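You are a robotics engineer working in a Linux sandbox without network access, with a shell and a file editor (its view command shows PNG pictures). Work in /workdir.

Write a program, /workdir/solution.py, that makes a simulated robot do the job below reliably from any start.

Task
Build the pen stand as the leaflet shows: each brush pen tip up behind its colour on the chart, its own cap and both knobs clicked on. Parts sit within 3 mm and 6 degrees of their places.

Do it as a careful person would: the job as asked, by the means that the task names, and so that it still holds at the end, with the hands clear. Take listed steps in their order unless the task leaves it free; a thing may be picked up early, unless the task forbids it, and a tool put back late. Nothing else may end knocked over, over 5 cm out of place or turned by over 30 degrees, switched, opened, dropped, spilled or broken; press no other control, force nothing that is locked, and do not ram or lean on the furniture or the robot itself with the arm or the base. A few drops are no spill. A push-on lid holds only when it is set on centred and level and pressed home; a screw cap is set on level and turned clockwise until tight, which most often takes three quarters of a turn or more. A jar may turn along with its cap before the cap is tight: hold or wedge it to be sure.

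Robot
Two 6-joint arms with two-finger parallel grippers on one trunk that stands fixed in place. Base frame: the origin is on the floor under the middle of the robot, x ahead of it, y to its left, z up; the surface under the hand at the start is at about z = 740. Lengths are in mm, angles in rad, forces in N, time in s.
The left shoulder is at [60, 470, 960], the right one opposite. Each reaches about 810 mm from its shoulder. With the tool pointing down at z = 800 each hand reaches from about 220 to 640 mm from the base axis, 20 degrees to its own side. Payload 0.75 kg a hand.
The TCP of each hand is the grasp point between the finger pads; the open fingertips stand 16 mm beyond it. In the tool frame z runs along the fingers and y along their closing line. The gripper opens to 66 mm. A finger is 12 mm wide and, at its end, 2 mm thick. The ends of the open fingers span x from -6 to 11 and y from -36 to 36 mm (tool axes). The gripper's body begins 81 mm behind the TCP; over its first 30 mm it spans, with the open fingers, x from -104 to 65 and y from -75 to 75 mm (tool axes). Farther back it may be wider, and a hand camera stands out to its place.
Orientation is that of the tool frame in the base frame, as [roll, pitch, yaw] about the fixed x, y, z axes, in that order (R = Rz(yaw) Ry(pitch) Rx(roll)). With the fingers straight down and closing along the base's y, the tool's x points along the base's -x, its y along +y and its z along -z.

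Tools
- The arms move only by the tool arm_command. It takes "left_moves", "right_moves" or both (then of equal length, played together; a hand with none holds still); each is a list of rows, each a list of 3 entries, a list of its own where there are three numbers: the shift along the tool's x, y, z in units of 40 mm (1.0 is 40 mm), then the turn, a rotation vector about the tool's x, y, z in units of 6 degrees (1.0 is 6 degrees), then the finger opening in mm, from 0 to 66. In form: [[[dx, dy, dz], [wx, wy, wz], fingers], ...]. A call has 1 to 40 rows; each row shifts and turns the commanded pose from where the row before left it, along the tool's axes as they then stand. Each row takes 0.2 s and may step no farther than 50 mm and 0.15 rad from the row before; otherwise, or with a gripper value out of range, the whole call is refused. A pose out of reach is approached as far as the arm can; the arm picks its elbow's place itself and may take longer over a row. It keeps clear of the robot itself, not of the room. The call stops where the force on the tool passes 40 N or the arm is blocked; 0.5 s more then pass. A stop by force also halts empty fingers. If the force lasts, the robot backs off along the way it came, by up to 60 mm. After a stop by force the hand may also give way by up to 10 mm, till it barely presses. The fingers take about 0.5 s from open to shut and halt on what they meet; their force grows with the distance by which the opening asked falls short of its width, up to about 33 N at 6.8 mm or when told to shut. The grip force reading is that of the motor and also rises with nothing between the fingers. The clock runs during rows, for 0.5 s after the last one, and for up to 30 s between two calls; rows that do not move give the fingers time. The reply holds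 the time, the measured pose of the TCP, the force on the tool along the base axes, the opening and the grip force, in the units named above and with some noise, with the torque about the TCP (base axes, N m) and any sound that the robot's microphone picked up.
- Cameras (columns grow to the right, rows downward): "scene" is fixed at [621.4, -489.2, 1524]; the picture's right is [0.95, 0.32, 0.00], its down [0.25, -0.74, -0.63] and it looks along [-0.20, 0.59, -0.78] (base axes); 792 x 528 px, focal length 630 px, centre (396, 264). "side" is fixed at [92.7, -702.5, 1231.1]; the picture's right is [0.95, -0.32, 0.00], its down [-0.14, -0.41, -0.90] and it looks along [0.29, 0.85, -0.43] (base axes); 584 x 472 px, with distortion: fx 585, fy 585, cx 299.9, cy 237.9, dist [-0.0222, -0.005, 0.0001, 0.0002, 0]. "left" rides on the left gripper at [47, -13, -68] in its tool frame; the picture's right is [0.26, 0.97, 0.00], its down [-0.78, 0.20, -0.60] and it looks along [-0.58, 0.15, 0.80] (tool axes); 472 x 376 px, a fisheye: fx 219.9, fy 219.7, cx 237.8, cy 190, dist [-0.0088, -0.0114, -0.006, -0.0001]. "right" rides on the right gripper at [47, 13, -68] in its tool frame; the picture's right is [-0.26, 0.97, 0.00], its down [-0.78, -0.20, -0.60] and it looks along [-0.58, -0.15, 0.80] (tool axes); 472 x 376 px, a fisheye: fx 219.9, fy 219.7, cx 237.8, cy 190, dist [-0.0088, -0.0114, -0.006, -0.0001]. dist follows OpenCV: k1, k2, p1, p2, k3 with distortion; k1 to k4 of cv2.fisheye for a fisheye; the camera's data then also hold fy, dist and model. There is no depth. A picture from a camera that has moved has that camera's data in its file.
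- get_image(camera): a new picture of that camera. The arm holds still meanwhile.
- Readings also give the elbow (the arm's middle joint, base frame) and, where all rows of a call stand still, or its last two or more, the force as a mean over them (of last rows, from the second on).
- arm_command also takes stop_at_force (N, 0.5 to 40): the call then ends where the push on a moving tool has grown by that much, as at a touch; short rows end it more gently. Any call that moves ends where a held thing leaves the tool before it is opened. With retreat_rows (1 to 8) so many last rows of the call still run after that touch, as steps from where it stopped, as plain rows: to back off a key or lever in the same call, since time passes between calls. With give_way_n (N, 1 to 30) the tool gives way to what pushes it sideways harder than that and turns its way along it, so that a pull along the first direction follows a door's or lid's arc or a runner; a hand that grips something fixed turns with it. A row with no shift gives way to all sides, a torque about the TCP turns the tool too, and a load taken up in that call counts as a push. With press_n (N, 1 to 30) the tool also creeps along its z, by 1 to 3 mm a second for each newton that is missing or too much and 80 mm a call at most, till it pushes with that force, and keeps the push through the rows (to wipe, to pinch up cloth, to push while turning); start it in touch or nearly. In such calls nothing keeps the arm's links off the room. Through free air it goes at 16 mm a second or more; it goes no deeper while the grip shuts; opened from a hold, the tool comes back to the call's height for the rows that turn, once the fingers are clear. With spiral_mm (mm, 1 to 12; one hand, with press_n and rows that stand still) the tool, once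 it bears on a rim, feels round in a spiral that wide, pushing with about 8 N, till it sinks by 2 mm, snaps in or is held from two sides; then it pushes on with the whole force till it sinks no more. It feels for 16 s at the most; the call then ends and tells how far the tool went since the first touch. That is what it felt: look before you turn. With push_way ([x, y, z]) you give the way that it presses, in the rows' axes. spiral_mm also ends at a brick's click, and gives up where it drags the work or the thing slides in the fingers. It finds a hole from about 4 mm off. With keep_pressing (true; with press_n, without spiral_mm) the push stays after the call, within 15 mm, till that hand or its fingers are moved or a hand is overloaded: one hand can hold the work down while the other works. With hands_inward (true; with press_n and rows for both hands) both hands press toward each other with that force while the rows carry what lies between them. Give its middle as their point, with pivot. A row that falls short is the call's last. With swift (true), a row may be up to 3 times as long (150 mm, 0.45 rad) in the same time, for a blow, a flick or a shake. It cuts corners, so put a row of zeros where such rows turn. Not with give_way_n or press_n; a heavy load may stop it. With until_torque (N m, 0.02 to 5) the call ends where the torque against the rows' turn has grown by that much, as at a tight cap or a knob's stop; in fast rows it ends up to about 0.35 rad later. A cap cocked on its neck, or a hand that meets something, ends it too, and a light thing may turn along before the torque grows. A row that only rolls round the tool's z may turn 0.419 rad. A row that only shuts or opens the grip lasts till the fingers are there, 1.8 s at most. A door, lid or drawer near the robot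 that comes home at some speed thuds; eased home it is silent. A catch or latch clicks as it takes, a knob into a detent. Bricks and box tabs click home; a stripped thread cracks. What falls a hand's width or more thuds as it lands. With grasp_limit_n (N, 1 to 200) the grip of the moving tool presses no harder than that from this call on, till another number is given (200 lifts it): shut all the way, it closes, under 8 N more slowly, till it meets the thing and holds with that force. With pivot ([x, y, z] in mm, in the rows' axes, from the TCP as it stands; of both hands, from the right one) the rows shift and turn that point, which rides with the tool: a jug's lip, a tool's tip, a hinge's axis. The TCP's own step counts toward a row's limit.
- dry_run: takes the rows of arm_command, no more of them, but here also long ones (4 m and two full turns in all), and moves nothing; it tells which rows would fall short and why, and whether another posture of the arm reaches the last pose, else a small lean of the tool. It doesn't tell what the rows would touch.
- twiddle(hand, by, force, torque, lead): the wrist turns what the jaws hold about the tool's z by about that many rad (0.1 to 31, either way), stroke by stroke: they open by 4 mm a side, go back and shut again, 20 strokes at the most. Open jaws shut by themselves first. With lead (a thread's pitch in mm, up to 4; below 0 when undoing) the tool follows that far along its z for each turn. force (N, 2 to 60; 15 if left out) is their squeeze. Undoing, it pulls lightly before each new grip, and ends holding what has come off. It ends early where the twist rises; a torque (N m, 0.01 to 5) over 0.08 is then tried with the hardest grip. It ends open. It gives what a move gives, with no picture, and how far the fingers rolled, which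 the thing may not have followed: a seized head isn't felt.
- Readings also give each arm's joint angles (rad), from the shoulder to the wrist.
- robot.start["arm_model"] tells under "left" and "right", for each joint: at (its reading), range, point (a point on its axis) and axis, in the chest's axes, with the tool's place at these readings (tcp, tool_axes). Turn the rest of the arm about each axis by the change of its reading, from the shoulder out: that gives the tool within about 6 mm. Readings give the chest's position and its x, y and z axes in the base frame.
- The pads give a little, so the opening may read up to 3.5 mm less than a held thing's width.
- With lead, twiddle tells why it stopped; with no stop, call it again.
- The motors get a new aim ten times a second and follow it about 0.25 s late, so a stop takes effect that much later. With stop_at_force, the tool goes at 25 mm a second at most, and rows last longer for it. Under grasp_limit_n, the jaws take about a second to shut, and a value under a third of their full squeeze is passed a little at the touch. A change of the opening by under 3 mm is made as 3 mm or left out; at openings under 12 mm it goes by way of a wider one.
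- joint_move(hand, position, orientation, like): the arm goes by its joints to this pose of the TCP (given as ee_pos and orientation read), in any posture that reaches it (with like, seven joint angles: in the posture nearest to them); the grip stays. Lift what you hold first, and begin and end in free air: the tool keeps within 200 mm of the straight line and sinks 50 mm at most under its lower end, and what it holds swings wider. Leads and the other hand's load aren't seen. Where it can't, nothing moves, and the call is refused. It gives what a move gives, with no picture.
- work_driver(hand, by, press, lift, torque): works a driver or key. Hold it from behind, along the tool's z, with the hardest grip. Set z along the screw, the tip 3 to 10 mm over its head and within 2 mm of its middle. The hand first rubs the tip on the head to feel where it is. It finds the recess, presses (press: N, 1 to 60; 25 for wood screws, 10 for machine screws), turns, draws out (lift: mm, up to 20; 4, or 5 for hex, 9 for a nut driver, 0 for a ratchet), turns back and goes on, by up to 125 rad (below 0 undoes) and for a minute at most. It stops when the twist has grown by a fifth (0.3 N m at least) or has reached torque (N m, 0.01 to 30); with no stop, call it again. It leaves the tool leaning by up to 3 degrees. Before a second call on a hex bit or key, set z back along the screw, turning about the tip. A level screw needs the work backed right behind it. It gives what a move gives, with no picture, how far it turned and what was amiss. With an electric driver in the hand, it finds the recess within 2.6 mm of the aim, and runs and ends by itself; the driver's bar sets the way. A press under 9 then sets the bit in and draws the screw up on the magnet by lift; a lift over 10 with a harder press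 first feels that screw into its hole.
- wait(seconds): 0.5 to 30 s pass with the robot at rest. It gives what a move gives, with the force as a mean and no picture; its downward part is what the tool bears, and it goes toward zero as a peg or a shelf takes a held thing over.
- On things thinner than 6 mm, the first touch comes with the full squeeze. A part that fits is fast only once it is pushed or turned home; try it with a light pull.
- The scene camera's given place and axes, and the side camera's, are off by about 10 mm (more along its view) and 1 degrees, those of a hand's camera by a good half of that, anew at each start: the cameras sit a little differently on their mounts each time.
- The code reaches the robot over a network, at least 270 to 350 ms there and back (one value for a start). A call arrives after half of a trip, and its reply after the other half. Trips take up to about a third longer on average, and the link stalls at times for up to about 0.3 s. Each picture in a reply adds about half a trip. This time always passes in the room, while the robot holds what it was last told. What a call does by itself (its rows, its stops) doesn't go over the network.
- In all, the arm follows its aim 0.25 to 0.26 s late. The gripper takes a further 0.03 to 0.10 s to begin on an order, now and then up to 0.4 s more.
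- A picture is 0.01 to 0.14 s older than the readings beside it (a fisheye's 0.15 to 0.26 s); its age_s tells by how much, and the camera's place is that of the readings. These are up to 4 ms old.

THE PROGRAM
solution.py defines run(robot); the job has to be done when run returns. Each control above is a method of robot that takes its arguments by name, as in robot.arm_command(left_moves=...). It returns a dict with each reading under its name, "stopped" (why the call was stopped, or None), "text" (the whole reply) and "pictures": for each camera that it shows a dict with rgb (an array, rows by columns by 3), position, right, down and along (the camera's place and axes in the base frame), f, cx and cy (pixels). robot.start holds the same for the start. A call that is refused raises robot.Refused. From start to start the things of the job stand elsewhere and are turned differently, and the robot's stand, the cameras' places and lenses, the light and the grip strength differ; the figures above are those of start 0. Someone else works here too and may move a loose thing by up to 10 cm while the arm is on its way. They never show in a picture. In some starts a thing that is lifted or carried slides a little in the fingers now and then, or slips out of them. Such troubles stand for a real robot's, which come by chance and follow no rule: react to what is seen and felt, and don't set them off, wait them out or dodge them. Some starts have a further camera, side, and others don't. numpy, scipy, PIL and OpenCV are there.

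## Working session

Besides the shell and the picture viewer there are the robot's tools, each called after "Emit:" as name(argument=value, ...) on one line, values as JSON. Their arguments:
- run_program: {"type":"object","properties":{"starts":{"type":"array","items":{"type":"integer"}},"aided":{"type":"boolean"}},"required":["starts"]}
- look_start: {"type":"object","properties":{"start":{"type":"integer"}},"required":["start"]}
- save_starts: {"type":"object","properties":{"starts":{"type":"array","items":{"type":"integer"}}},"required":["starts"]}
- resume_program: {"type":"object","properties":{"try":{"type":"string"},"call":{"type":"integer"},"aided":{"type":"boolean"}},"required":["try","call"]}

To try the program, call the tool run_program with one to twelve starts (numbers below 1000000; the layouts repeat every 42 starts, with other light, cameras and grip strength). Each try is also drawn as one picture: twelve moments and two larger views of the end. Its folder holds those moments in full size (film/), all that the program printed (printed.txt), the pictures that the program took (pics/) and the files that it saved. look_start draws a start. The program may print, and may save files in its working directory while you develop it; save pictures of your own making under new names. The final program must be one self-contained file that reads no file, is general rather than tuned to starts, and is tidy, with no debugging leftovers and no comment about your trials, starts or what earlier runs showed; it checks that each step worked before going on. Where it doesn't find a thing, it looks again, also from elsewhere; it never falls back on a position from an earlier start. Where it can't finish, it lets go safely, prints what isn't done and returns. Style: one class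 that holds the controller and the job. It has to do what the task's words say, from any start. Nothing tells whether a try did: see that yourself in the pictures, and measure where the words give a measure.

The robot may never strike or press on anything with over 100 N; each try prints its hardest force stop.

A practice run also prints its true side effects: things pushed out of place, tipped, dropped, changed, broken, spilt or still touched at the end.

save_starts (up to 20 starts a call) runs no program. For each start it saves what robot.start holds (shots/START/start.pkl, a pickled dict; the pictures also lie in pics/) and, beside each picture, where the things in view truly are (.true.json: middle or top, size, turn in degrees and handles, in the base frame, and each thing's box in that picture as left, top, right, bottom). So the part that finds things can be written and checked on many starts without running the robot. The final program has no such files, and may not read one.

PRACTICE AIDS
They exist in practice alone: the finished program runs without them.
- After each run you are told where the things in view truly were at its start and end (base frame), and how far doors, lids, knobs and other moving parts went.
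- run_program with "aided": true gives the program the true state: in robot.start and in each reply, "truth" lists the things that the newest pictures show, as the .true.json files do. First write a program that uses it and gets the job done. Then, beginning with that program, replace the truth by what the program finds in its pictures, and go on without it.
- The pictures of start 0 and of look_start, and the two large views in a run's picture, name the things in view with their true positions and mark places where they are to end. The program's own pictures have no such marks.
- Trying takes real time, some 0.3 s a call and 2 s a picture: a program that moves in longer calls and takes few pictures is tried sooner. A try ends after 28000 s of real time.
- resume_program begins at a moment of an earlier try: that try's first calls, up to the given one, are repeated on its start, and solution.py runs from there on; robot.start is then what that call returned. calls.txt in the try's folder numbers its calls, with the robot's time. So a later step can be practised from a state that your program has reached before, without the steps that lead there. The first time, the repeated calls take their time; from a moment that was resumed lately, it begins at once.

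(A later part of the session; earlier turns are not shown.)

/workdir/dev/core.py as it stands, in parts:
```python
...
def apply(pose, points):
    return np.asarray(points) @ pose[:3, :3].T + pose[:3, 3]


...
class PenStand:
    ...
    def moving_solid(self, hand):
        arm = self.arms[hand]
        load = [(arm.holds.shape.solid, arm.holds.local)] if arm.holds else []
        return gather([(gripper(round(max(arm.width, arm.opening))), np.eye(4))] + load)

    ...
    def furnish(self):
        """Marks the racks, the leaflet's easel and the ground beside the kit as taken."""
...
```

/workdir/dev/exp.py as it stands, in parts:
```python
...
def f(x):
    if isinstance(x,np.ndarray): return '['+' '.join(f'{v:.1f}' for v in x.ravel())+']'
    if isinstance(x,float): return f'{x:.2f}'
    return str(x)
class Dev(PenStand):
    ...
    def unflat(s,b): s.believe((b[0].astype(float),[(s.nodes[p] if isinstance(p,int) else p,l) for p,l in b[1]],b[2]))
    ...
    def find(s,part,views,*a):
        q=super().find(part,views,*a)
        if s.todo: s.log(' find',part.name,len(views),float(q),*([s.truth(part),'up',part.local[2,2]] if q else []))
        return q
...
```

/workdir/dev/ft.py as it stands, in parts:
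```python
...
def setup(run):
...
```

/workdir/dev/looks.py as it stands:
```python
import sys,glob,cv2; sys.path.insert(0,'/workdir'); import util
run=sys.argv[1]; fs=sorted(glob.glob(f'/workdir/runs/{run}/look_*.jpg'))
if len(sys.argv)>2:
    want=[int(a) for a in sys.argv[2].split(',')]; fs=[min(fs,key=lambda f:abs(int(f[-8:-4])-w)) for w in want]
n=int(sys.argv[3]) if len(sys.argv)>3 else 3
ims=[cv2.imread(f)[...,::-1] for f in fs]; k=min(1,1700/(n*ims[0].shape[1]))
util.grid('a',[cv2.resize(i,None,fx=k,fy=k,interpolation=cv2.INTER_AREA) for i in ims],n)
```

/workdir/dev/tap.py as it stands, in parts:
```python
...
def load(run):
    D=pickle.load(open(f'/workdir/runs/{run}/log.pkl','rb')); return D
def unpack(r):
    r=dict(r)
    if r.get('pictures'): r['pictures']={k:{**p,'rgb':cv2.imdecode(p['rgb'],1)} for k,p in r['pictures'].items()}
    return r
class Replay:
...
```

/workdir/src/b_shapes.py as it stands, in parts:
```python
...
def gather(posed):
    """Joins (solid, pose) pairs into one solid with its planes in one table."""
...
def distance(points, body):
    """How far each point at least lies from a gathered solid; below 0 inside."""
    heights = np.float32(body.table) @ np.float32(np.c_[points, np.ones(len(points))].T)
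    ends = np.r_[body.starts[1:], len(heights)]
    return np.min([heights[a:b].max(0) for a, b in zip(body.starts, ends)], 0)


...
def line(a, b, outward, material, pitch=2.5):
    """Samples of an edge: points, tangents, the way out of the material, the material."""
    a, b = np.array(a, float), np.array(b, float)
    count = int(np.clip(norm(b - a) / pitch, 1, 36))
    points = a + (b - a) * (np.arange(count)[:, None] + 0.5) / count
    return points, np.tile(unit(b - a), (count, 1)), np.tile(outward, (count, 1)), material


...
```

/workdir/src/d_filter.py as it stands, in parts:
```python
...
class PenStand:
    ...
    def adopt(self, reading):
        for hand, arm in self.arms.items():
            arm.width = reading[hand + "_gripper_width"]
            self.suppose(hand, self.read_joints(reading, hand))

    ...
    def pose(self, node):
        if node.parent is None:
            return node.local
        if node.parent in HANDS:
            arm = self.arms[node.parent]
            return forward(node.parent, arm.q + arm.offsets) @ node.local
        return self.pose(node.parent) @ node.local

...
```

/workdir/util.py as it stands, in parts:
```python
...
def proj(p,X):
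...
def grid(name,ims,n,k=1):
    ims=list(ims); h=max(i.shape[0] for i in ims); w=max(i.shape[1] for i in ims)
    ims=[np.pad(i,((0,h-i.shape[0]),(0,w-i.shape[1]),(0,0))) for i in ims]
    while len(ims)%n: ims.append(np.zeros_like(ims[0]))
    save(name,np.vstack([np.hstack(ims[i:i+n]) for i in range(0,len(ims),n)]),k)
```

Emit:
run_program(starts=[4,15,17,19,28,35,39,3], aided=true)

```text
start 4: the program ran to its end; ended at 225 s after 67 calls; force stops 0; side effects: none; picture: runs/024_start4/film.png
truly, at the start (base frame, mm): pen stand foot middle [469.0, -38.0, 752.0], turned -86.0 degrees; pillar middle [249.0, -345.0, 776.0], turned -110.0 degrees; pillar middle [397.0, -320.0, 776.0], turned -118.0 degrees; pen deck middle [354.0, -135.0, 756.0], turned -93.0 degrees; colour chart middle [574.0, 144.0, 765.0], turned -90.0 degrees; red brush pen middle [324.0, 131.0, 759.0], turned -80.0 degrees; orange brush pen middle [305.0, 237.0, 759.0], turned -80.0 degrees; yellow brush pen middle [337.0, 59.0, 759.0], turned -80.0 degrees; green brush pen middle [311.0, 202.0, 759.0], turned -80.0 degrees; blue brush pen middle [299.0, 272.0, 759.0], turned -80.0 degrees; purple brush pen middle [331.0, 94.0, 759.0], turned -80.0 degrees; pink brush pen middle [318.0, 165.0, 759.0], turned -80.0 degrees; pillar knob middle [452.0, -249.0, 765.0], turned -88.0 degrees; pillar knob middle [454.0, -309.0, 765.0], turned -88.0 degrees; red brush pen cap middle [268.0, -92.0, 768.0], turned -90.0 degrees; orange brush pen cap middle [254.0, -205.0, 758.0], turned 40.0 degrees
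truly, at the end (base frame, mm): pen stand foot middle [469.0, -38.0, 752.0], turned -86.0 degrees; pillar middle [249.0, -345.0, 776.0], turned -110.0 degrees; pillar middle [397.0, -320.0, 776.0], turned -118.0 degrees; pen deck middle [354.0, -135.0, 756.0], turned -93.0 degrees; colour chart middle [574.0, 144.0, 765.0], turned -90.0 degrees; red brush pen middle [324.0, 131.0, 759.0], turned -80.0 degrees; orange brush pen middle [305.0, 237.0, 759.0], turned -80.0 degrees; yellow brush pen middle [337.0, 59.0, 759.0], turned -80.0 degrees; green brush pen middle [311.0, 202.0, 759.0], turned -80.0 degrees; blue brush pen middle [299.0, 272.0, 759.0], turned -80.0 degrees; purple brush pen middle [331.0, 94.0, 759.0], turned -80.0 degrees; pink brush pen middle [318.0, 165.0, 759.0], turned -80.0 degrees; pillar knob middle [452.0, -249.0, 765.0], turned -88.0 degrees; pillar knob middle [454.0, -309.0, 765.0], turned -88.0 degrees; red brush pen cap middle [268.0, -92.0, 768.0], turned -90.0 degrees; orange brush pen cap middle [254.0, -205.0, 758.0], turned 40.0 degrees
Traceback (most recent call last):
  File "/workdir/dev/exp.py", line 86, in main
    if hook: hook(ps)
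             ~~~~^^^^
  File "solution.py", line 12, in hook
    ps.note('plan',c,holds[0],False); ps.take(c,holds[0]); ps.put_aside(c); ps.orient(c)
                     ~~~~~^^^
IndexError: list index out of range
calls 67 real 1892 robot 147

start 15: the program ran to its end; ended at 320 s after 108 calls; force stops 0; side effects: brush pen pink cap on the floor; picture: runs/024_start15/film.png
truly, at the start (base frame, mm): pen stand foot middle [571.0, 70.0, 752.0], turned -91.0 degrees; pillar middle [644.0, 46.0, 776.0], turned -107.0 degrees; pillar middle [737.0, -143.0, 776.0], turned -90.0 degrees; pen deck middle [447.0, -19.0, 756.0], turned -97.0 degrees; colour chart middle [655.0, 303.0, 765.0], turned -88.0 degrees; red brush pen middle [431.0, 258.0, 759.0], turned -97.0 degrees; orange brush pen middle [444.0, 365.0, 759.0], turned -97.0 degrees; yellow brush pen middle [421.0, 185.0, 759.0], turned -97.0 degrees; green brush pen middle [440.0, 329.0, 759.0], turned -97.0 degrees; blue brush pen middle [449.0, 400.0, 759.0], turned -97.0 degrees; purple brush pen middle [426.0, 221.0, 759.0], turned -97.0 degrees; pink brush pen middle [435.0, 292.0, 759.0], turned -97.0 degrees; pillar knob middle [573.0, -191.0, 765.0], turned -78.0 degrees; pillar knob middle [586.0, -250.0, 765.0], turned -78.0 degrees; red brush pen cap middle [342.0, -101.0, 758.0], turned 164.0 degrees; orange brush pen cap middle [361.0, -225.0, 768.0], turned -88.0 degrees
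truly, at the end (base frame, mm): pen stand foot middle [571.0, 70.0, 752.0], turned -91.0 degrees; pillar middle [644.0, 46.0, 776.0], turned -107.0 degrees; pillar middle [737.0, -143.0, 776.0], turned -90.0 degrees; pen deck middle [447.0, -19.0, 756.0], turned -97.0 degrees; colour chart middle [655.0, 303.0, 765.0], turned -88.0 degrees; red brush pen middle [431.0, 258.0, 759.0], turned -97.0 degrees; orange brush pen middle [444.0, 365.0, 759.0], turned -97.0 degrees; yellow brush pen middle [421.0, 185.0, 759.0], turned -97.0 degrees; green brush pen middle [440.0, 329.0, 759.0], turned -97.0 degrees; blue brush pen middle [449.0, 400.0, 759.0], turned -97.0 degrees; purple brush pen middle [426.0, 221.0, 759.0], turned -97.0 degrees; pink brush pen middle [435.0, 292.0, 759.0], turned -97.0 degrees; pillar knob middle [573.0, -191.0, 765.0], turned -78.0 degrees; pillar knob middle [586.0, -250.0, 765.0], turned -78.0 degrees; red brush pen cap middle [356.0, 42.0, 758.0], turned 168.0 degrees; orange brush pen cap middle [356.0, -227.0, 768.0], turned -95.0 degrees
107 the right hand does not get to the pink cap
calls 108 real 1978 robot 210

start 17: the simulator could not run this start; take another

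start 19: the program ran to its end; ended at 231 s after 68 calls; force stops 0; side effects: none; picture: runs/024_start19/film.png
truly, at the start (base frame, mm): pen stand foot middle [565.0, 100.0, 752.0], turned -89.0 degrees; pillar middle [517.0, -305.0, 776.0], turned -81.0 degrees; pillar middle [660.0, -302.0, 776.0], turned -94.0 degrees; pen deck middle [470.0, -129.0, 756.0], turned -85.0 degrees; colour chart middle [677.0, 214.0, 765.0], turned -91.0 degrees; red brush pen middle [412.0, 188.0, 759.0], turned -107.0 degrees; orange brush pen middle [443.0, 292.0, 759.0], turned -107.0 degrees; yellow brush pen middle [391.0, 118.0, 759.0], turned -107.0 degrees; green brush pen middle [433.0, 257.0, 759.0], turned -107.0 degrees; blue brush pen middle [454.0, 325.0, 759.0], turned -107.0 degrees; purple brush pen middle [401.0, 153.0, 759.0], turned -107.0 degrees; pink brush pen middle [422.0, 222.0, 759.0], turned -107.0 degrees; pillar knob middle [571.0, -143.0, 765.0], turned -78.0 degrees; pillar knob middle [584.0, -201.0, 765.0], turned -78.0 degrees; red brush pen cap middle [379.0, -85.0, 758.0], turned 162.0 degrees; orange brush pen cap middle [359.0, -204.0, 768.0], turned -91.0 degrees
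truly, at the end (base frame, mm): pen stand foot middle [565.0, 100.0, 752.0], turned -89.0 degrees; pillar middle [517.0, -305.0, 776.0], turned -81.0 degrees; pillar middle [660.0, -302.0, 776.0], turned -94.0 degrees; pen deck middle [470.0, -129.0, 756.0], turned -85.0 degrees; colour chart middle [677.0, 214.0, 765.0], turned -91.0 degrees; red brush pen middle [412.0, 188.0, 759.0], turned -107.0 degrees; orange brush pen middle [443.0, 292.0, 759.0], turned -107.0 degrees; yellow brush pen middle [391.0, 118.0, 759.0], turned -107.0 degrees; green brush pen middle [433.0, 257.0, 759.0], turned -107.0 degrees; blue brush pen middle [454.0, 325.0, 759.0], turned -107.0 degrees; purple brush pen middle [401.0, 153.0, 759.0], turned -107.0 degrees; pink brush pen middle [422.0, 222.0, 759.0], turned -107.0 degrees; pillar knob middle [571.0, -143.0, 765.0], turned -78.0 degrees; pillar knob middle [584.0, -201.0, 765.0], turned -78.0 degrees; red brush pen cap middle [379.0, -85.0, 758.0], turned 162.0 degrees; orange brush pen cap middle [359.0, -204.0, 768.0], turned -91.0 degrees
Traceback (most recent call last):
  File "/workdir/dev/exp.py", line 86, in main
    if hook: hook(ps)
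             ~~~~^^^^
  File "solution.py", line 12, in hook
    ps.note('plan',c,holds[0],False); ps.take(c,holds[0]); ps.put_aside(c); ps.orient(c)
                     ~~~~~^^^
IndexError: list index out of range
calls 68 real 1895 robot 134

start 28: the program ran to its end; ended at 159 s after 61 calls; force stops 0; side effects: none; picture: runs/024_start28/film.png
truly, at the start (base frame, mm): pen stand foot middle [528.0, 8.0, 752.0], turned -89.0 degrees; pillar middle [682.0, -211.0, 776.0], turned -43.0 degrees; pillar middle [430.0, 61.0, 776.0], turned 59.0 degrees; pen deck middle [404.0, -191.0, 756.0], turned -85.0 degrees; colour chart middle [607.0, 214.0, 765.0], turned -89.0 degrees; red brush pen middle [371.0, 210.0, 759.0], turned -92.0 degrees; orange brush pen middle [375.0, 318.0, 759.0], turned -92.0 degrees; yellow brush pen middle [368.0, 137.0, 759.0], turned -92.0 degrees; green brush pen middle [374.0, 282.0, 759.0], turned -92.0 degrees; blue brush pen middle [376.0, 353.0, 759.0], turned -92.0 degrees; purple brush pen middle [370.0, 173.0, 759.0], turned -92.0 degrees; pink brush pen middle [372.0, 245.0, 759.0], turned -92.0 degrees; pillar knob middle [491.0, -228.0, 765.0], turned -61.0 degrees; pillar knob middle [520.0, -280.0, 765.0], turned -61.0 degrees; red brush pen cap middle [307.0, -97.0, 768.0], turned -88.0 degrees; orange brush pen cap middle [319.0, -203.0, 758.0], turned -101.0 degrees
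truly, at the end (base frame, mm): pen stand foot middle [528.0, 8.0, 752.0], turned -89.0 degrees; pillar middle [682.0, -211.0, 776.0], turned -43.0 degrees; pillar middle [430.0, 61.0, 776.0], turned 59.0 degrees; pen deck middle [404.0, -191.0, 756.0], turned -85.0 degrees; colour chart middle [607.0, 214.0, 765.0], turned -89.0 degrees; red brush pen middle [371.0, 210.0, 759.0], turned -92.0 degrees; orange brush pen middle [375.0, 318.0, 759.0], turned -92.0 degrees; yellow brush pen middle [368.0, 137.0, 759.0], turned -92.0 degrees; green brush pen middle [374.0, 282.0, 759.0], turned -92.0 degrees; blue brush pen middle [376.0, 353.0, 759.0], turned -92.0 degrees; purple brush pen middle [370.0, 173.0, 759.0], turned -92.0 degrees; pink brush pen middle [372.0, 245.0, 759.0], turned -92.0 degrees; pillar knob middle [491.0, -228.0, 765.0], turned -61.0 degrees; pillar knob middle [520.0, -280.0, 765.0], turned -61.0 degrees; red brush pen cap middle [307.0, -97.0, 768.0], turned -88.0 degrees; orange brush pen cap middle [319.0, -203.0, 758.0], turned -101.0 degrees
Traceback (most recent call last):
  File "/workdir/dev/exp.py", line 86, in main
    if hook: hook(ps)
             ~~~~^^^^
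  File "solution.py", line 12, in hook
    ps.note('plan',c,holds[0],False); ps.take(c,holds[0]); ps.put_aside(c); ps.orient(c)
                     ~~~~~^^^
IndexError: list index out of range
calls 61 real 1860 robot 94

start 35: the program ran to its end; ended at 345 s after 112 calls; force stops 0; side effects: none; picture: runs/024_start35/film.png
truly, at the start (base frame, mm): pen stand foot middle [561.0, -52.0, 752.0], turned -94.0 degrees; pillar middle [500.0, -382.0, 776.0], turned 158.0 degrees; pillar middle [511.0, -236.0, 776.0], turned -172.0 degrees; pen deck middle [441.0, -197.0, 756.0], turned -91.0 degrees; colour chart middle [648.0, 102.0, 765.0], turned -93.0 degrees; red brush pen middle [384.0, 74.0, 759.0], turned -95.0 degrees; orange brush pen middle [393.0, 182.0, 759.0], turned -95.0 degrees; yellow brush pen middle [378.0, 1.0, 759.0], turned -95.0 degrees; green brush pen middle [390.0, 146.0, 759.0], turned -95.0 degrees; blue brush pen middle [396.0, 217.0, 759.0], turned -95.0 degrees; purple brush pen middle [381.0, 37.0, 759.0], turned -95.0 degrees; pink brush pen middle [387.0, 109.0, 759.0], turned -95.0 degrees; pillar knob middle [563.0, -342.0, 765.0], turned -83.0 degrees; pillar knob middle [570.0, -401.0, 765.0], turned -83.0 degrees; red brush pen cap middle [356.0, -199.0, 768.0], turned -84.0 degrees; orange brush pen cap middle [317.0, -325.0, 748.0], turned -2.0 degrees
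truly, at the end (base frame, mm): pen stand foot middle [561.0, -52.0, 752.0], turned -94.0 degrees; pillar middle [500.0, -382.0, 776.0], turned 158.0 degrees; pillar middle [511.0, -236.0, 776.0], turned -172.0 degrees; pen deck middle [441.0, -197.0, 756.0], turned -91.0 degrees; colour chart middle [648.0, 102.0, 765.0], turned -93.0 degrees; red brush pen middle [384.0, 74.0, 759.0], turned -95.0 degrees; orange brush pen middle [393.0, 182.0, 759.0], turned -95.0 degrees; yellow brush pen middle [378.0, 1.0, 759.0], turned -95.0 degrees; green brush pen middle [390.0, 146.0, 759.0], turned -95.0 degrees; blue brush pen middle [396.0, 217.0, 759.0], turned -95.0 degrees; purple brush pen middle [381.0, 37.0, 759.0], turned -95.0 degrees; pink brush pen middle [387.0, 109.0, 759.0], turned -95.0 degrees; pillar knob middle [563.0, -342.0, 765.0], turned -83.0 degrees; pillar knob middle [570.0, -401.0, 765.0], turned -83.0 degrees; red brush pen cap middle [356.0, -199.0, 768.0], turned -84.0 degrees; orange brush pen cap middle [345.0, -58.0, 758.0], turned -109.0 degrees
112 the left hand does not get to the yellow cap
calls 112 real 1976 robot 221

start 39: the simulator could not run this start; take another

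start 3: the simulator could not run this start; take another
```

```bash
cd /workdir; ls runs | grep 024; for r in 15 35 4; do echo == $r; cat runs/024_start$r/notes.txt | cut -c1-200; done; head -20 runs/024_start4/calls.txt | cut -c1-150
```

```text
024_start15
024_start17
024_start19
024_start28
024_start3
024_start35
024_start39
024_start4
== 15
[57] found pink cap 0.97
[59]  end r red cap 0.69 0.99
[62]  end l red cap 0.19 0.90
[65]  end r red cap 0.12 0.90
[68]  end l pink cap 0.10 0.83
[71]  end r pink cap 0.09 0.88
[73]  end r pink cap 0.52 0.96
[73] plan red cap take  right grip 64.00 [-7.9 0.0 36.6] lean 26.25 q [57.0 58.0 57.0 -8.0 91.0 -17.0] gape 6 cost 2.21
[75]  look r red cap 0.96 true [342, -101, 758] t90 est [340.2 -106.1 757.9]
[77]  look r red cap 0.96 true [342, -101, 758] t90 est [339.9 -105.9 757.9]
[81]  track r [0.88] [-0.8 0.3 -1.0 0.5 -0.0 -0.0] doubt 1.10 w 15.40 true [342, -101, 790] t90 est [339.9 -106.1 790.1]
[83]  track r 0.54 [0.88] [-0.6 0.3 -0.9 0.6 -0.0 -0.0] doubt 1.26 w 15.40 true [351, 40, 782] t1 est [348.8 34.7 782.0]
[85]  track r 0.63 [0.87, 0.82, 0.75, 0.66] [-0.5 0.3 -0.9 0.7 -0.0 -0.0] doubt 1.24 w 15.40 true [352, 39, 769] t0 est [349.6 33.3 768.7]
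[86]    TEXT ['the right wrist leant on something, up to 6 N']
[86]   down [4.3 1.4 8.6 0.7 -0.1 -0.2] F [-0.5 -4.7 3.3]
[87]    TEXT ['the right wrist leant on something, up to 6 N']
[87]   down [4.7 1.5 8.7 0.8 -0.1 -0.3] F [0.0 1.9 0.9]
[88]    TEXT ['the right wrist leant on something, up to 6 N']
[89]    TEXT ['the right wrist leant on something, up to 6 N']
[90]    TEXT ['the right wrist leant on something, up to 6 N']
[92]  end r red cap 0.00 0.94
[95]  end l red cap 0.00 0.88
[97]  end l red cap 1.19 0.97
[97] plan pink cap take  right grip 56.00 [-6.9 0.0 37.7] lean 43.56 q [59.0 27.0 138.0 -124.0 34.0 -64.0] gape 16 cost 1.60
[100]  look r pink cap 0.9 
[102]  look r pink cap 0.89 
[107] TROUBLE the right hand does not get to the pink cap
[108]    TEXT ['heard: thud, thud']
== 35
[56] found orange cap 0.97
[58]  end r orange cap 0.68 1.00
[61]  end l orange cap 0.53 1.00
[63]  end l yellow cap 0.38 1.00
[66]  end r yellow cap 0.82 1.00
[69]  end l blue cap 0.29 1.00
[72]  end r blue cap 0.37 1.00
[74]  end r blue cap 0.71 0.99
[74] plan orange cap take  right grip 64.00 [-7.9 0.0 36.6] lean 25.68 q [44.0 30.0 118.0 -22.0 53.0 -28.0] gape 6 cost 3.34
[76]  look r orange cap 0.99 true [317, -325, 748] t90 est [320.0 -323.2 749.2]
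[78]  look r orange cap 0.97 true [317, -325, 748] t90 est [320.1 -323.2 749.2]
[84]  track r [0.92] [0.6 -0.4 -0.2 -0.3 0.0 0.0] doubt 1.09 w 15.50 true [320, -325, 794] t90 est [322.9 -323.0 794.4]
[86]  track r 0.56 [0.87, 0.84] [0.6 -0.4 -0.1 -0.2 0.0 0.0] doubt 1.22 w 15.50 true [344, -59, 780] t1 est [345.6 -56.1 780.4]
[88]  track r 0.00 [0.84, 0.8, 0.73, 0.7] [0.6 -0.3 -0.1 -0.2 0.0 0.0] doubt 1.21 w 15.50 true [345, -60, 765] t1 est [346.7 -57.9 765.4]
[89]   down [4.1 -0.6 4.8 0.1 -0.1 0.0] F [-0.1 -0.3 1.5]
[90]   down [3.9 -0.8 3.3 0.0 0.1 0.1] F [-0.6 -4.0 1.4]
[91]   down [3.7 -0.9 3.1 0.0 0.1 0.1] F [-1.5 -4.2 2.2]
[97]  end l orange cap 0.00 1.00
[100]  end r orange cap 0.00 0.99
[102]  end r orange cap 1.17 1.00
[102] plan yellow cap take  left grip 56.00 [-6.9 0.0 37.7] lean 43.39 q [75.0 58.0 65.0 -54.0 41.0 -45.0] gape 16 cost 1.21
[105]  look l yellow cap 0.99 
[107]  look l yellow cap 0.96 
[112] TROUBLE the left hand does not get to the yellow cap
== 4
[56] found pink pen 1.09
[58]  end r orange cap 0.21 1.00
[61]  end l orange cap 0.04 0.89
[64]  end l orange cap 0.03 0.97
[67]  end r orange cap 0.07 0.94
1 1.7 s arm_command
2 4.7 s arm_command
3 5.1 s get_image
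4 7.1 s arm_command
5 7.4 s get_image
6 9.4 s arm_command
7 9.7 s get_image
8 12.4 s arm_command
9 12.7 s get_image
10 14.9 s arm_command
11 15.3 s get_image
12 17.3 s arm_command
13 17.6 s get_image
14 20.4 s arm_command
15 23.4 s arm_command
16 23.7 s get_image
17 25.9 s arm_command
18 26.2 s get_image
19 28.4 s arm_command
20 28.7 s get_image
```

```bash
cd /workdir; nproc; cat /sys/fs/cgroup/cpu.max; free -m | head -2; python3 -c "import threadpoolctl" ; env | grep -i thread; ls -l --time-style=full-iso runs/024_start4/ runs/024_start17 | cut -c24-; cat runs/024_start17/printed.txt | tail -5; sed -n 44,58p runs/024_start4/calls.txt; python3 dev/looks.py 024_start15 77,85,100,102 2
```

```text
2
               total        used        free      shared  buff/cache   available
Mem:            3984         369        3394          13         445        3615


t 4096 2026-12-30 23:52:46.693773234 +0000 pics
t    0 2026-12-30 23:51:05.354198888 +0000 printed.txt
t  667 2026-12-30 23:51:04.013315394 +0000 solution.py



t     1426 1970-01-01 00:00:00.000000000 +0000 calls.txt
t     4096 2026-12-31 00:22:57.650268780 +0000 film
t  1702450 1970-01-01 00:00:00.000000000 +0000 film.png
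t 16862288 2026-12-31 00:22:50.642268524 +0000 log.pkl
t      157 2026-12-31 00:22:46.466268372 +0000 notes.txt
t     4096 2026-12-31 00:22:46.394268369 +0000 pics
t      349 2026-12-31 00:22:50.606268523 +0000 printed.txt
t        5 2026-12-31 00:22:50.612166242 +0000 snaps.pkl
t      667 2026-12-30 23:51:18.024929309 +0000 solution.py
44 142.6 s arm_command
45 143.2 s get_image
46 145.7 s arm_command
47 146.4 s get_image
48 148.9 s arm_command
49 149.6 s get_image
50 180.4 s arm_command
51 182.9 s arm_command
52 183.4 s get_image
53 185.8 s arm_command
54 186.3 s get_image
55 188.6 s arm_command
56 189.2 s get_image
57 195.0 s arm_command
58 195.6 s get_imagecat: /sys/fs/cgroup/cpu.max: No such file or directory
Traceback (most recent call last):
  File "<string>", line 1, in <module>
    import threadpoolctl
ModuleNotFoundError: No module named 'threadpoolctl'
```

View /workdir/v/a.png

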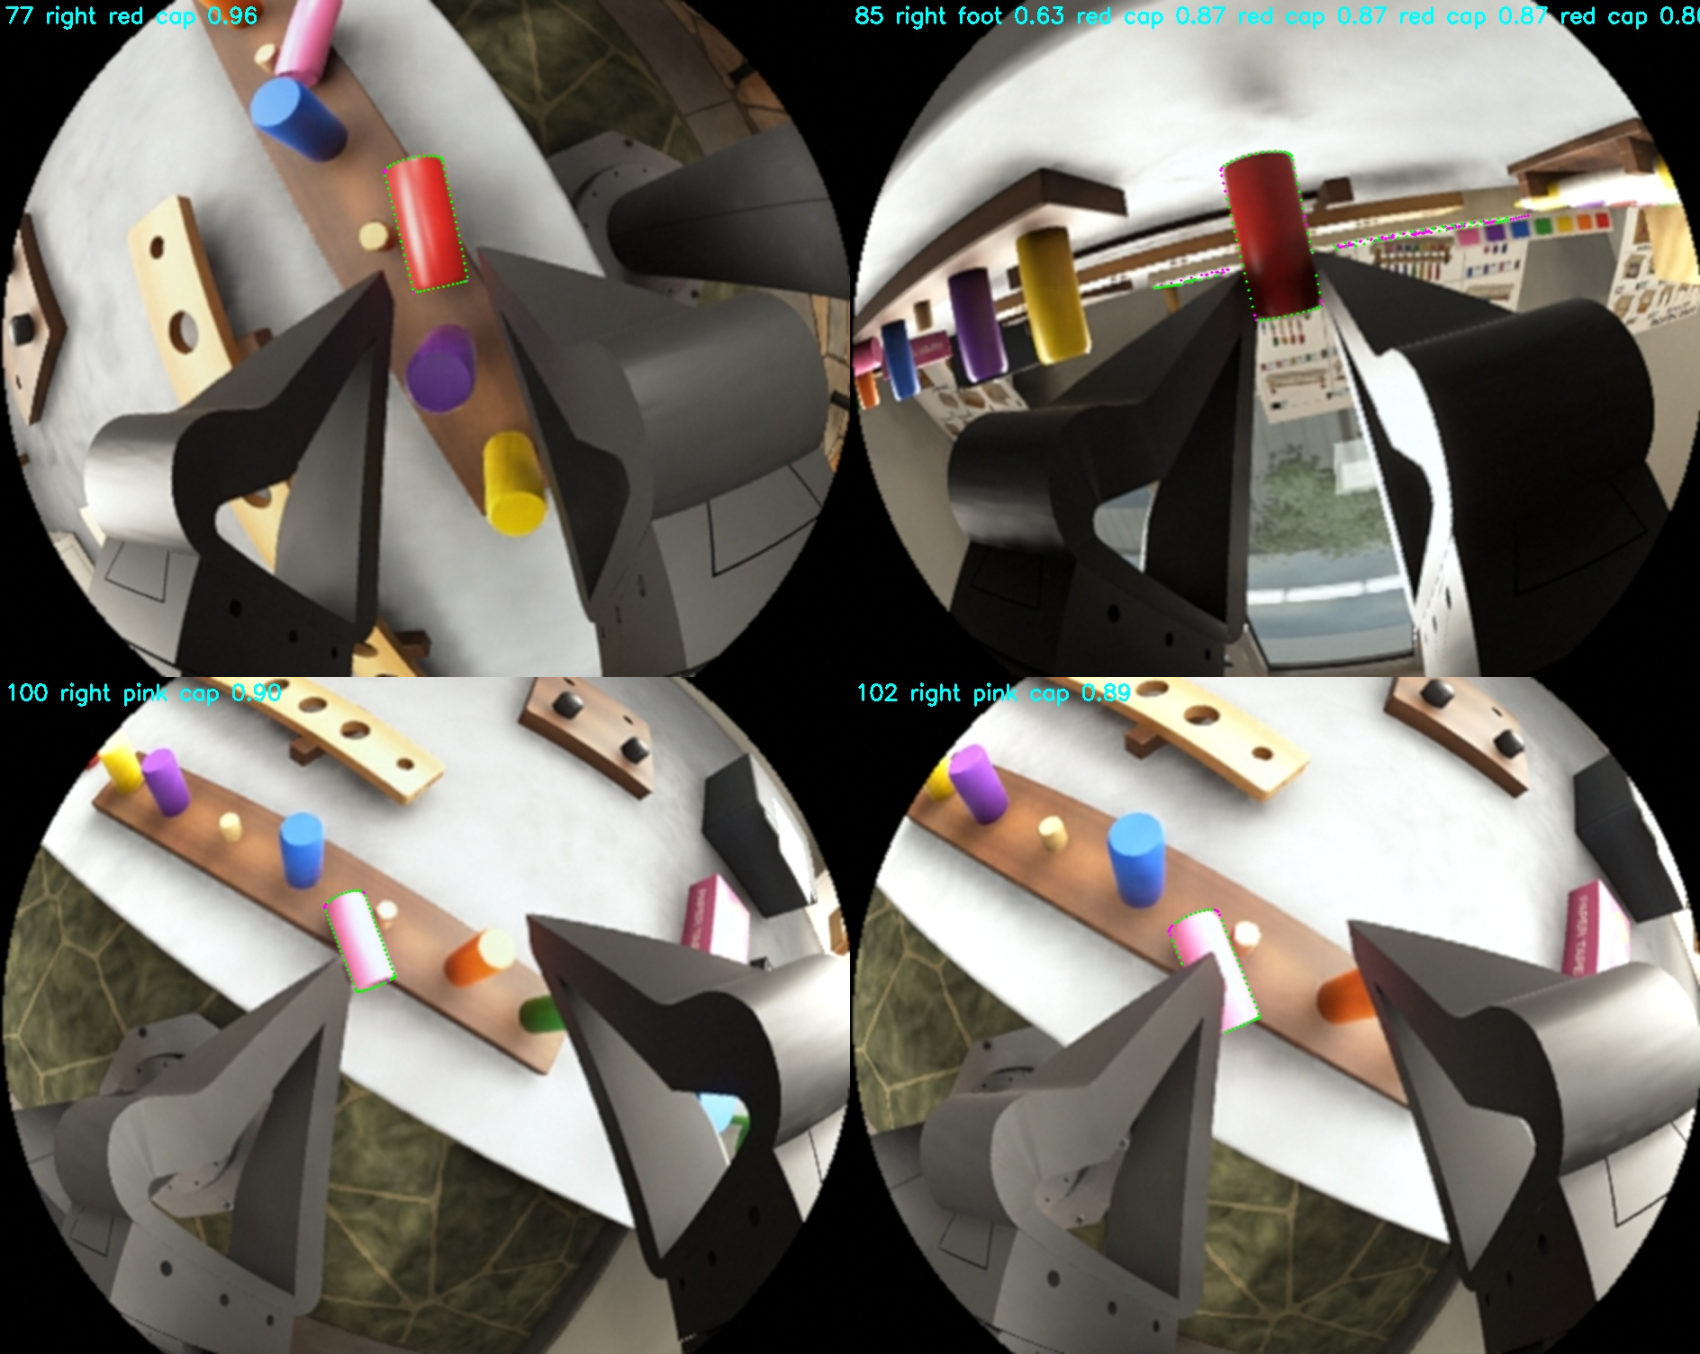

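```bash
cd /workdir; cat dev/calls.py; python3 dev/calls.py 024_start15 101-108 | cut -c1-220; python3 dev/calls.py 024_start35 106-112| cut -c1-220; cat > /tmp/m.py <<'EOF'
import sys; sys.path[:0]=['/workdir/dev']
from ft import *
import resource
rss=lambda:resource.getrusage(0).ru_maxrss//1024
print(rss()); ps,views,tr=setup('023_start15'); print(rss()); t=time.time()
for p in [ps.deck,ps.chart,*ps.pens,*ps.pillars,*ps.knobs,*ps.caps]: ps.find(p,views,ps.foot.local[:2,3])
print(rss(),time.time()-t)
EOF
python3 /tmp/m.py
```

```text
import sys; sys.path[:0]=['/workdir/dev']
from tap import *
D=load(sys.argv[1]); a,b=map(int,sys.argv[2].split('-')); base=D.get('base',0)
for i,(n,k,r) in enumerate(D['log'],1+base):
    if a<=i<=b and n!='get_image':
        for h in HANDS:
            if h+'_moves' in k or k.get('hand')==h or n=='wait':
                m=k.get(h+'_moves',[]); s=np.sum([x[0] for x in m],0)*40 if m else 0
                print(i,h[0],len(m),'sum',np.round(s,1),'open',m and m[-1][2],{x:y for x,y in k.items() if 'moves' not in x},'t',r['time'],'pos',r[h+'_ee_pos'],'F',r[h+'_ft_force'],'w',r[h+'_gripper_width'],r[h+'_grip_force'],(r['stopped'] or '')[:60])
                if len(sys.argv)>3: print('    ',[l for l in r['text'].splitlines() if not l.startswith(('left','right','chest','time'))])
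101 r 6 sum [ 1.6 -4.8 32.2] open 33 {} t 306.7 pos [338.2, -217.4, 794.1] F [-0.9, -1.5, 1.8] w 33.0 0.0 
103 r 6 sum [-9.7 -5.3 21.2] open 33 {} t 309.6 pos [351.1, -214.4, 780.9] F [-0.3, -2.8, 13.6] w 32.3 0.0 
104 r 5 sum [-9.1 -3.  -0.5] open 33 {} t 311.7 pos [349.1, -210.4, 780.2] F [-2.7, -2.9, 20.6] w 31.4 0.0 
105 r 5 sum [-5.  -3.  -0.4] open 33 {} t 313.8 pos [348.9, -209.8, 779.8] F [0.3, -2.9, 23.1] w 31.0 0.0 
106 r 5 sum [-4.9 -3.  -0.3] open 33 {} t 315.9 pos [348.1, -208.9, 779.4] F [1.0, -2.3, 26.6] w 30.4 0.0 
107 r 5 sum [-4.8 -3.2 -0.3] open 33 {} t 317.9 pos [347.5, -207.9, 779.5] F [2.1, 0.5, 28.8] w 30.1 0.1 
108 r 6 sum [ 46.4  35.2 -37.2] open 33 {} t 320.1 pos [344.7, -217.8, 815.9] F [1.7, 3.1, -2.7] w 33.0 0.0 
106 l 4 sum [-2.7 -6.3 33. ] open 33 {} t 329.2 pos [330.8, -91.8, 811.5] F [-0.6, 7.1, 9.9] w 32.9 0.0 
108 l 9 sum [-8.2 -7.2 22. ] open 33 {} t 333.3 pos [333.7, -93.5, 809.2] F [-0.6, 6.9, 11.1] w 32.9 0.0 
109 l 9 sum [-1.3  0.8  1.6] open 33 {} t 335.9 pos [334.7, -92.8, 810.3] F [-0.6, 8.8, 9.2] w 32.9 0.1 
110 l 9 sum [-1.3  0.8  1.5] open 33 {} t 338.7 pos [336.3, -94.1, 809.8] F [-1.3, 7.5, 10.0] w 32.9 0.2 
111 l 9 sum [-1.7  0.8  1.3] open 33 {} t 341.5 pos [336.7, -97.3, 811.0] F [0.2, 5.6, 9.8] w 32.9 0.1 
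112 l 9 sum [-2.5  0.5  0.9] open 33 {} t 344.4 pos [334.4, -99.9, 813.2] F [-1.5, 7.3, 9.1] w 32.9 0.1 
84
170
657 18.435765027999878
```

```bash
cd /workdir; cat > dev/at.py <<'EOF'
import sys; sys.path[:0]=['/workdir/dev']
from exp import *
def at(run,call):
    D=load(run); rp=Replay(D); ps=Dev(rp); ps.seen=[]; ps.shown=[]; ps.log=lambda *a:0; base=D.get('base',0)
    n,hand,b,arms=max([s for s in D['seen'] if s[0]<=call],key=lambda s:s[0]); ps.unflat(b)
    for h,(w,k) in arms.items(): ps.arms[h].width=w; ps.arms[h].holds=ps.nodes[k] if k else None
    ps.reading=unpack(D['log'][call-1-base][2]); ps.adopt(ps.reading)
    try: ps.furniture=list(pickle.load(open(f'/workdir/runs/{run}/snaps.pkl','rb')).values())[-1]['furniture']
    except Exception: ps.furnish()
    return ps,D
def gaps(ps,hand,lim=12):
    body=ps.moving_solid(hand); T=ps.pose(ps.arms[hand].tool); out=[]
    things=[(p.name,p.shape.solid,ps.pose(p)) for p in ps.parts if p.local is not None and p is not ps.arms[hand].holds]+[(f'furn{i}',*x) for i,x in enumerate(ps.furniture)]
    for name,b,P in things:
        sc=gather([(b,P)]); cl=apply(T,body.cloud); d=distance(cl,sc); g=min(d.min(),distance(apply(inv(T),sc.cloud),body).min())
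        if g<lim: out.append(f'{name} {g:.1f} {f(body.cloud[d.argmin()])}')
    cl=apply(T,body.cloud); print(hand,'tcp',f(T[:3,3]),'y',T[:3,1].round(2),'z',T[:3,2].round(2),'table',f(cl[:,2].min()-TABLE),f(body.cloud[cl[:,2].argmin()]),out)
if __name__=='__main__':
    for c in sys.argv[3:]:
        ps,D=at(sys.argv[1],int(c)); gaps(ps,sys.argv[2])
EOF
python3 dev/at.py 024_start15 right 103 107;python3 dev/at.py 024_start35 left 106 112; ls runs/024_start35/film
```

```text
right tcp [346.6 -200.9 784.1] y [ 0.61 -0.66  0.44] z [ 0.69  0.17 -0.7 ] table 17.31 [-1.5 -35.0 15.0] ['orange cap 6.0 [-4.8 33.8 6.0]', 'pink cap 1.6 [-1.5 -33.0 15.0]', 'furn13 5.7 [-1.5 -35.0 15.0]', 'furn14 7.3 [-1.5 -35.0 15.0]']
right tcp [342.5 -194.4 782.6] y [ 0.63 -0.63  0.45] z [ 0.69  0.19 -0.7 ] table 15.58 [-1.5 -35.0 15.0] ['orange cap 7.3 [-4.8 33.8 6.0]', 'pink cap 7.0 [-1.5 -33.0 15.0]', 'furn13 5.6 [-1.5 -35.0 15.0]', 'furn14 5.6 [-1.5 -35.0 15.0]']
left tcp [326.4 -99.4 816.3] y [ 0.24 -0.82  0.52] z [ 0.64 -0.28 -0.72] table 46.49 [-1.5 -35.0 15.0] []
left tcp [329.5 -107.6 818.2] y [ 0.2  -0.81  0.55] z [ 0.64 -0.31 -0.7 ] table 47.81 [-1.5 -35.0 15.0] []
00_0s.png
01_17s.png
02_29s.png
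03_53s.png
04_69s.png
05_94s.png
06_134s.png
07_188s.png
08_211s.png
09_257s.png
10_294s.png
11_345s.png
```

```bash
cd /workdir; cat > /tmp/m.py <<'EOF'
import sys; sys.path[:0]=['/workdir/dev']
from at import *
for run,h,k,calls in (('024_start15','right',6,(100,102,103,104,107)),('024_start35','left',2,(105,107,108,112))):
  for c in calls:
    ps,D=at(run,c); T=ps.pose(ps.arms[h].tool); C=inv(T)@ps.pose(ps.caps[k]); print(c,'grip pt in tool',apply(C,(0,0,30)),'axis',C[:3,2],'q',np.degrees(ps.arms[h].q).round(1),'elbow',ps.reading[h+'_elbow'],'j3',ps.reading[h+'_joint angles'][2])
  print(ps.reading['text'][-300:])
EOF
python3 /tmp/m.py
```

```text
Traceback (most recent call last):
  File "/tmp/m.py", line 5, in <module>
    ps,D=at(run,c); T=ps.pose(ps.arms[h].tool); C=inv(T)@ps.pose(ps.caps[k]); print(c,'grip pt in tool',apply(C,(0,0,30)),'axis',C[:3,2],'q',np.degrees(ps.arms[h].q).round(1),'elbow',ps.reading[h+'_elbow'],'j3',ps.reading[h+'_joint angles'][2])
         ~~^^^^^^^
  File "/workdir/dev/at.py", line 7, in at
    ps.reading=unpack(D['log'][call-1-base][2]); ps.adopt(ps.reading)
                                                 ~~~~~~~~^^^^^^^^^^^^
  File "/workdir/dev/core.py", line 760, in adopt
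    arm.width = reading[hand + "_gripper_width"]
                ~~~~~~~^^^^^^^^^^^^^^^^^^^^^^^^^
KeyError: 'left_gripper_width'
```

View /workdir/runs/024_start35/film/11_345s.png

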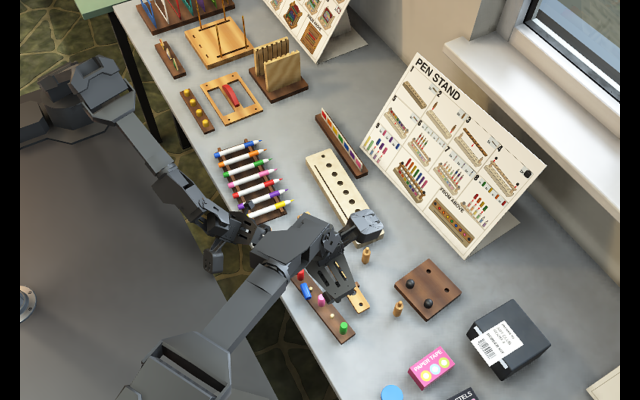

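View /workdir/start0/pics/000_side.png

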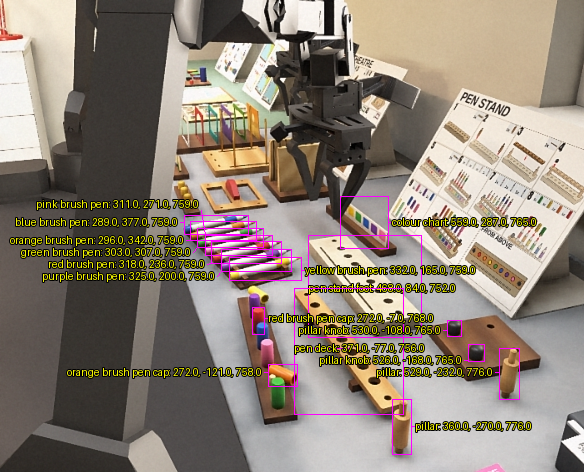

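```bash
cd /workdir; sed -i "s/    ps.reading=unpack(D\['log'\]\[call-1-base\]\[2\]);/    ps.reading=[r for n,k,r in D['log'][:call-base] if 'left_ee_pos' in r][-1];/" dev/at.py; python3 /tmp/m.py; cat util.py | head -40; ls shots/35 shots/35/pics
```

```text
100 grip pt in tool [-19.99 -29.5   61.06] axis [-0.81  0.19 -0.55] q [ 59.9  13.  141.4 -98.9  31.6 -72.5] elbow [122.9, -361.1, 1239.0] j3 0.0
102 grip pt in tool [-16.33 -22.69  28.81] axis [-0.81  0.19 -0.55] q [  58.3   20.9  137.7 -106.    32.7  -64.7] elbow [146.0, -332.0, 1219.0] j3 0.0
103 grip pt in tool [-16.01 -21.82  10.13] axis [-0.81  0.17 -0.57] q [  56.4   24.7  136.  -112.7   33.4  -61. ] elbow [158.9, -320.1, 1208.1] j3 0.0
104 grip pt in tool [-17.72 -17.48  10.44] axis [-0.8   0.16 -0.57] q [  57.    24.9  135.8 -112.9   33.3  -60.6] elbow [158.8, -319.0, 1206.9] j3 0.0
107 grip pt in tool [-18.09 -14.85  10.77] axis [-0.8   0.13 -0.58] q [  57.3   25.1  135.8 -113.8   33.3  -61.3] elbow [158.0, -317.2, 1205.8] j3 0.0
ight_grip_force: 0.1
right_joint angles: [1.0, 0.438, 0.0, 2.37, -1.988, 0.581, -1.07]
right_elbow: [158.0, -317.2, 1205.8]
right joints allow a turn about the tool's z of: [0.175, -1.92]
chest position: [-0.3, 0.0, 959.9]
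chest axes: [[1.0, 0.0, 0.0003], [0.0, 1.0, -0.0001], [-0.0003, 0.0001, 1.0]]
105 grip pt in tool [-22.68 -17.22  59.61] axis [-0.82 -0.02 -0.57] q [ 74.6  48.5  70.8 -48.7  44.  -45.7] elbow [130.0, 215.0, 1113.9] j3 0.0
107 grip pt in tool [-24.73 -21.46  48.51] axis [-0.82 -0.05 -0.58] q [ 73.8  50.3  68.5 -48.5  43.4 -45.2] elbow [135.1, 211.9, 1106.0] j3 0.0
108 grip pt in tool [-24.19 -23.26  44.39] axis [-0.82 -0.06 -0.57] q [ 73.5  50.7  68.3 -49.2  42.6 -43.7] elbow [137.0, 210.9, 1104.1] j3 0.0
112 grip pt in tool [-23.67 -31.31  44.34] axis [-0.82 -0.02 -0.57] q [ 73.6  50.8  67.9 -50.6  41.5 -44.6] elbow [136.1, 210.9, 1103.0] j3 0.0
width: 65.9
right_grip_force: 0.1
right_joint angles: [0.524, -0.218, 0.0, 2.016, -0.134, 1.216, 0.632]
right_elbow: [53.9, -473.0, 1266.1]
left joints allow a turn about the tool's z of: [0.0, -3.84]
chest position: [-0.0, -0.1, 960.0]
chest axes: [[1.0, 0.0, 0.0], [0.0, 1.0, 0.0], [0.0, 0.0, 1.0]]
import pickle, json, numpy as np, cv2
def load(s): return pickle.load(open(f'/workdir/shots/{s}/start.pkl','rb'))
def truth(s,cam='scene'): return json.load(open(f'/workdir/shots/{s}/pics/000_{cam}.true.json'))['things']
def save(name,rgb,k=1):
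    if k!=1: rgb=cv2.resize(rgb,None,fx=k,fy=k,interpolation=cv2.INTER_CUBIC)
    cv2.imwrite(f'/workdir/v/{name}.png',np.ascontiguousarray(rgb[...,::-1]))
def proj(p,X):
    X=np.asarray(X,float)-p['position']
    x,y,z=X@p['right'],X@p['down'],X@p['along']
    if p.get('model')=='fisheye':
        r=np.hypot(x,y)+1e-9; t=np.arctan2(r,z); k=p['dist']
        d=t*(1+k[0]*t**2+k[1]*t**4+k[2]*t**6+k[3]*t**8)/r
        return np.stack([p['cx']+p['f']*x*d,p['cy']+p['fy']*y*d],-1)
    x,y=x/z,y/z
    if 'dist' in p:
        k=p['dist']; r2=x*x+y*y; d=1+k[0]*r2+k[1]*r2*r2+k[4]*r2**3
        x,y=x*d+2*k[2]*x*y+k[3]*(r2+2*x*x),y*d+k[2]*(r2+2*y*y)+2*k[3]*x*y
    return np.stack([p['cx']+p['f']*x,p['cy']+p.get('fy',p['f'])*y],-1)
def ortho(p,z=752,x0=180,x1=800,y0=-520,y1=500,res=1.0):
    xs=np.arange(x1,x0,-res); ys=np.arange(y1,y0,-res)
    X=np.stack([np.repeat(xs[:,None],len(ys),1),np.repeat(ys[None],len(xs),0),np.full((len(xs),len(ys)),z)],-1)
    uv=proj(p,X).astype(np.float32)
    return cv2.remap(p['rgb'],uv[...,0],uv[...,1],cv2.INTER_CUBIC)
def pics(run,tag=None):
    L=pickle.load(open(f'/workdir/runs/{run}/log.pkl','rb'))
    out=[]
    for e in L:
        if e[0]=='pic' and (tag is None or e[2]==tag):
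            p=e[3]['pictures'][e[1]]; p['cam']=e[1]; p['tag']=e[2]; p['r']=e[4]; p['truth']=e[3].get('truth'); out.append(p)
    return out
def grid(name,ims,n,k=1):
    ims=list(ims); h=max(i.shape[0] for i in ims); w=max(i.shape[1] for i in ims)
    ims=[np.pad(i,((0,h-i.shape[0]),(0,w-i.shape[1]),(0,0))) for i in ims]
    while len(ims)%n: ims.append(np.zeros_like(ims[0]))
    save(name,np.vstack([np.hstack(ims[i:i+n]) for i in range(0,len(ims),n)]),k)
shots/35:
pics
start.pkl

shots/35/pics:
000_left.json
000_left.png
000_left.true.json
000_right.json
000_right.png
000_right.true.json
000_scene.json
000_scene.png
000_scene.true.json
000_side.json
000_side.png
000_side.true.json
```

```bash
cd /workdir; cat > /tmp/m.py <<'EOF'
import sys; sys.path[:0]=['/workdir']
import util,numpy as np,cv2
ims=[]
for s in (35,0,4,15):
    p=util.load(s)['pictures']['scene']; im=p['rgb'].copy(); print(s,np.round(p['position']))
    for z,c in ((960,(255,0,0)),(900,(0,255,0)),(840,(0,0,255)),(780,(255,255,0))):
        for X in ((60,470,z),(60,-470,z),(0,0,z)):
            cv2.circle(im,tuple(np.int32(util.proj(p,X))),3,c,-1)
    for x in (100,150,200):
        a,b=np.int32(util.proj(p,[(x,-500,880),(x,600,880)])); cv2.line(im,tuple(a),tuple(b),(0,255,255),1)
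    ims.append(im)
util.grid('a',ims,2)
EOF
python3 /tmp/m.py
```

```text
35 [  89. -707. 1904.]
0 [ 621. -489. 1524.]
4 [ 182.  611. 1442.]
15 [ 147.  502. 1630.]
```

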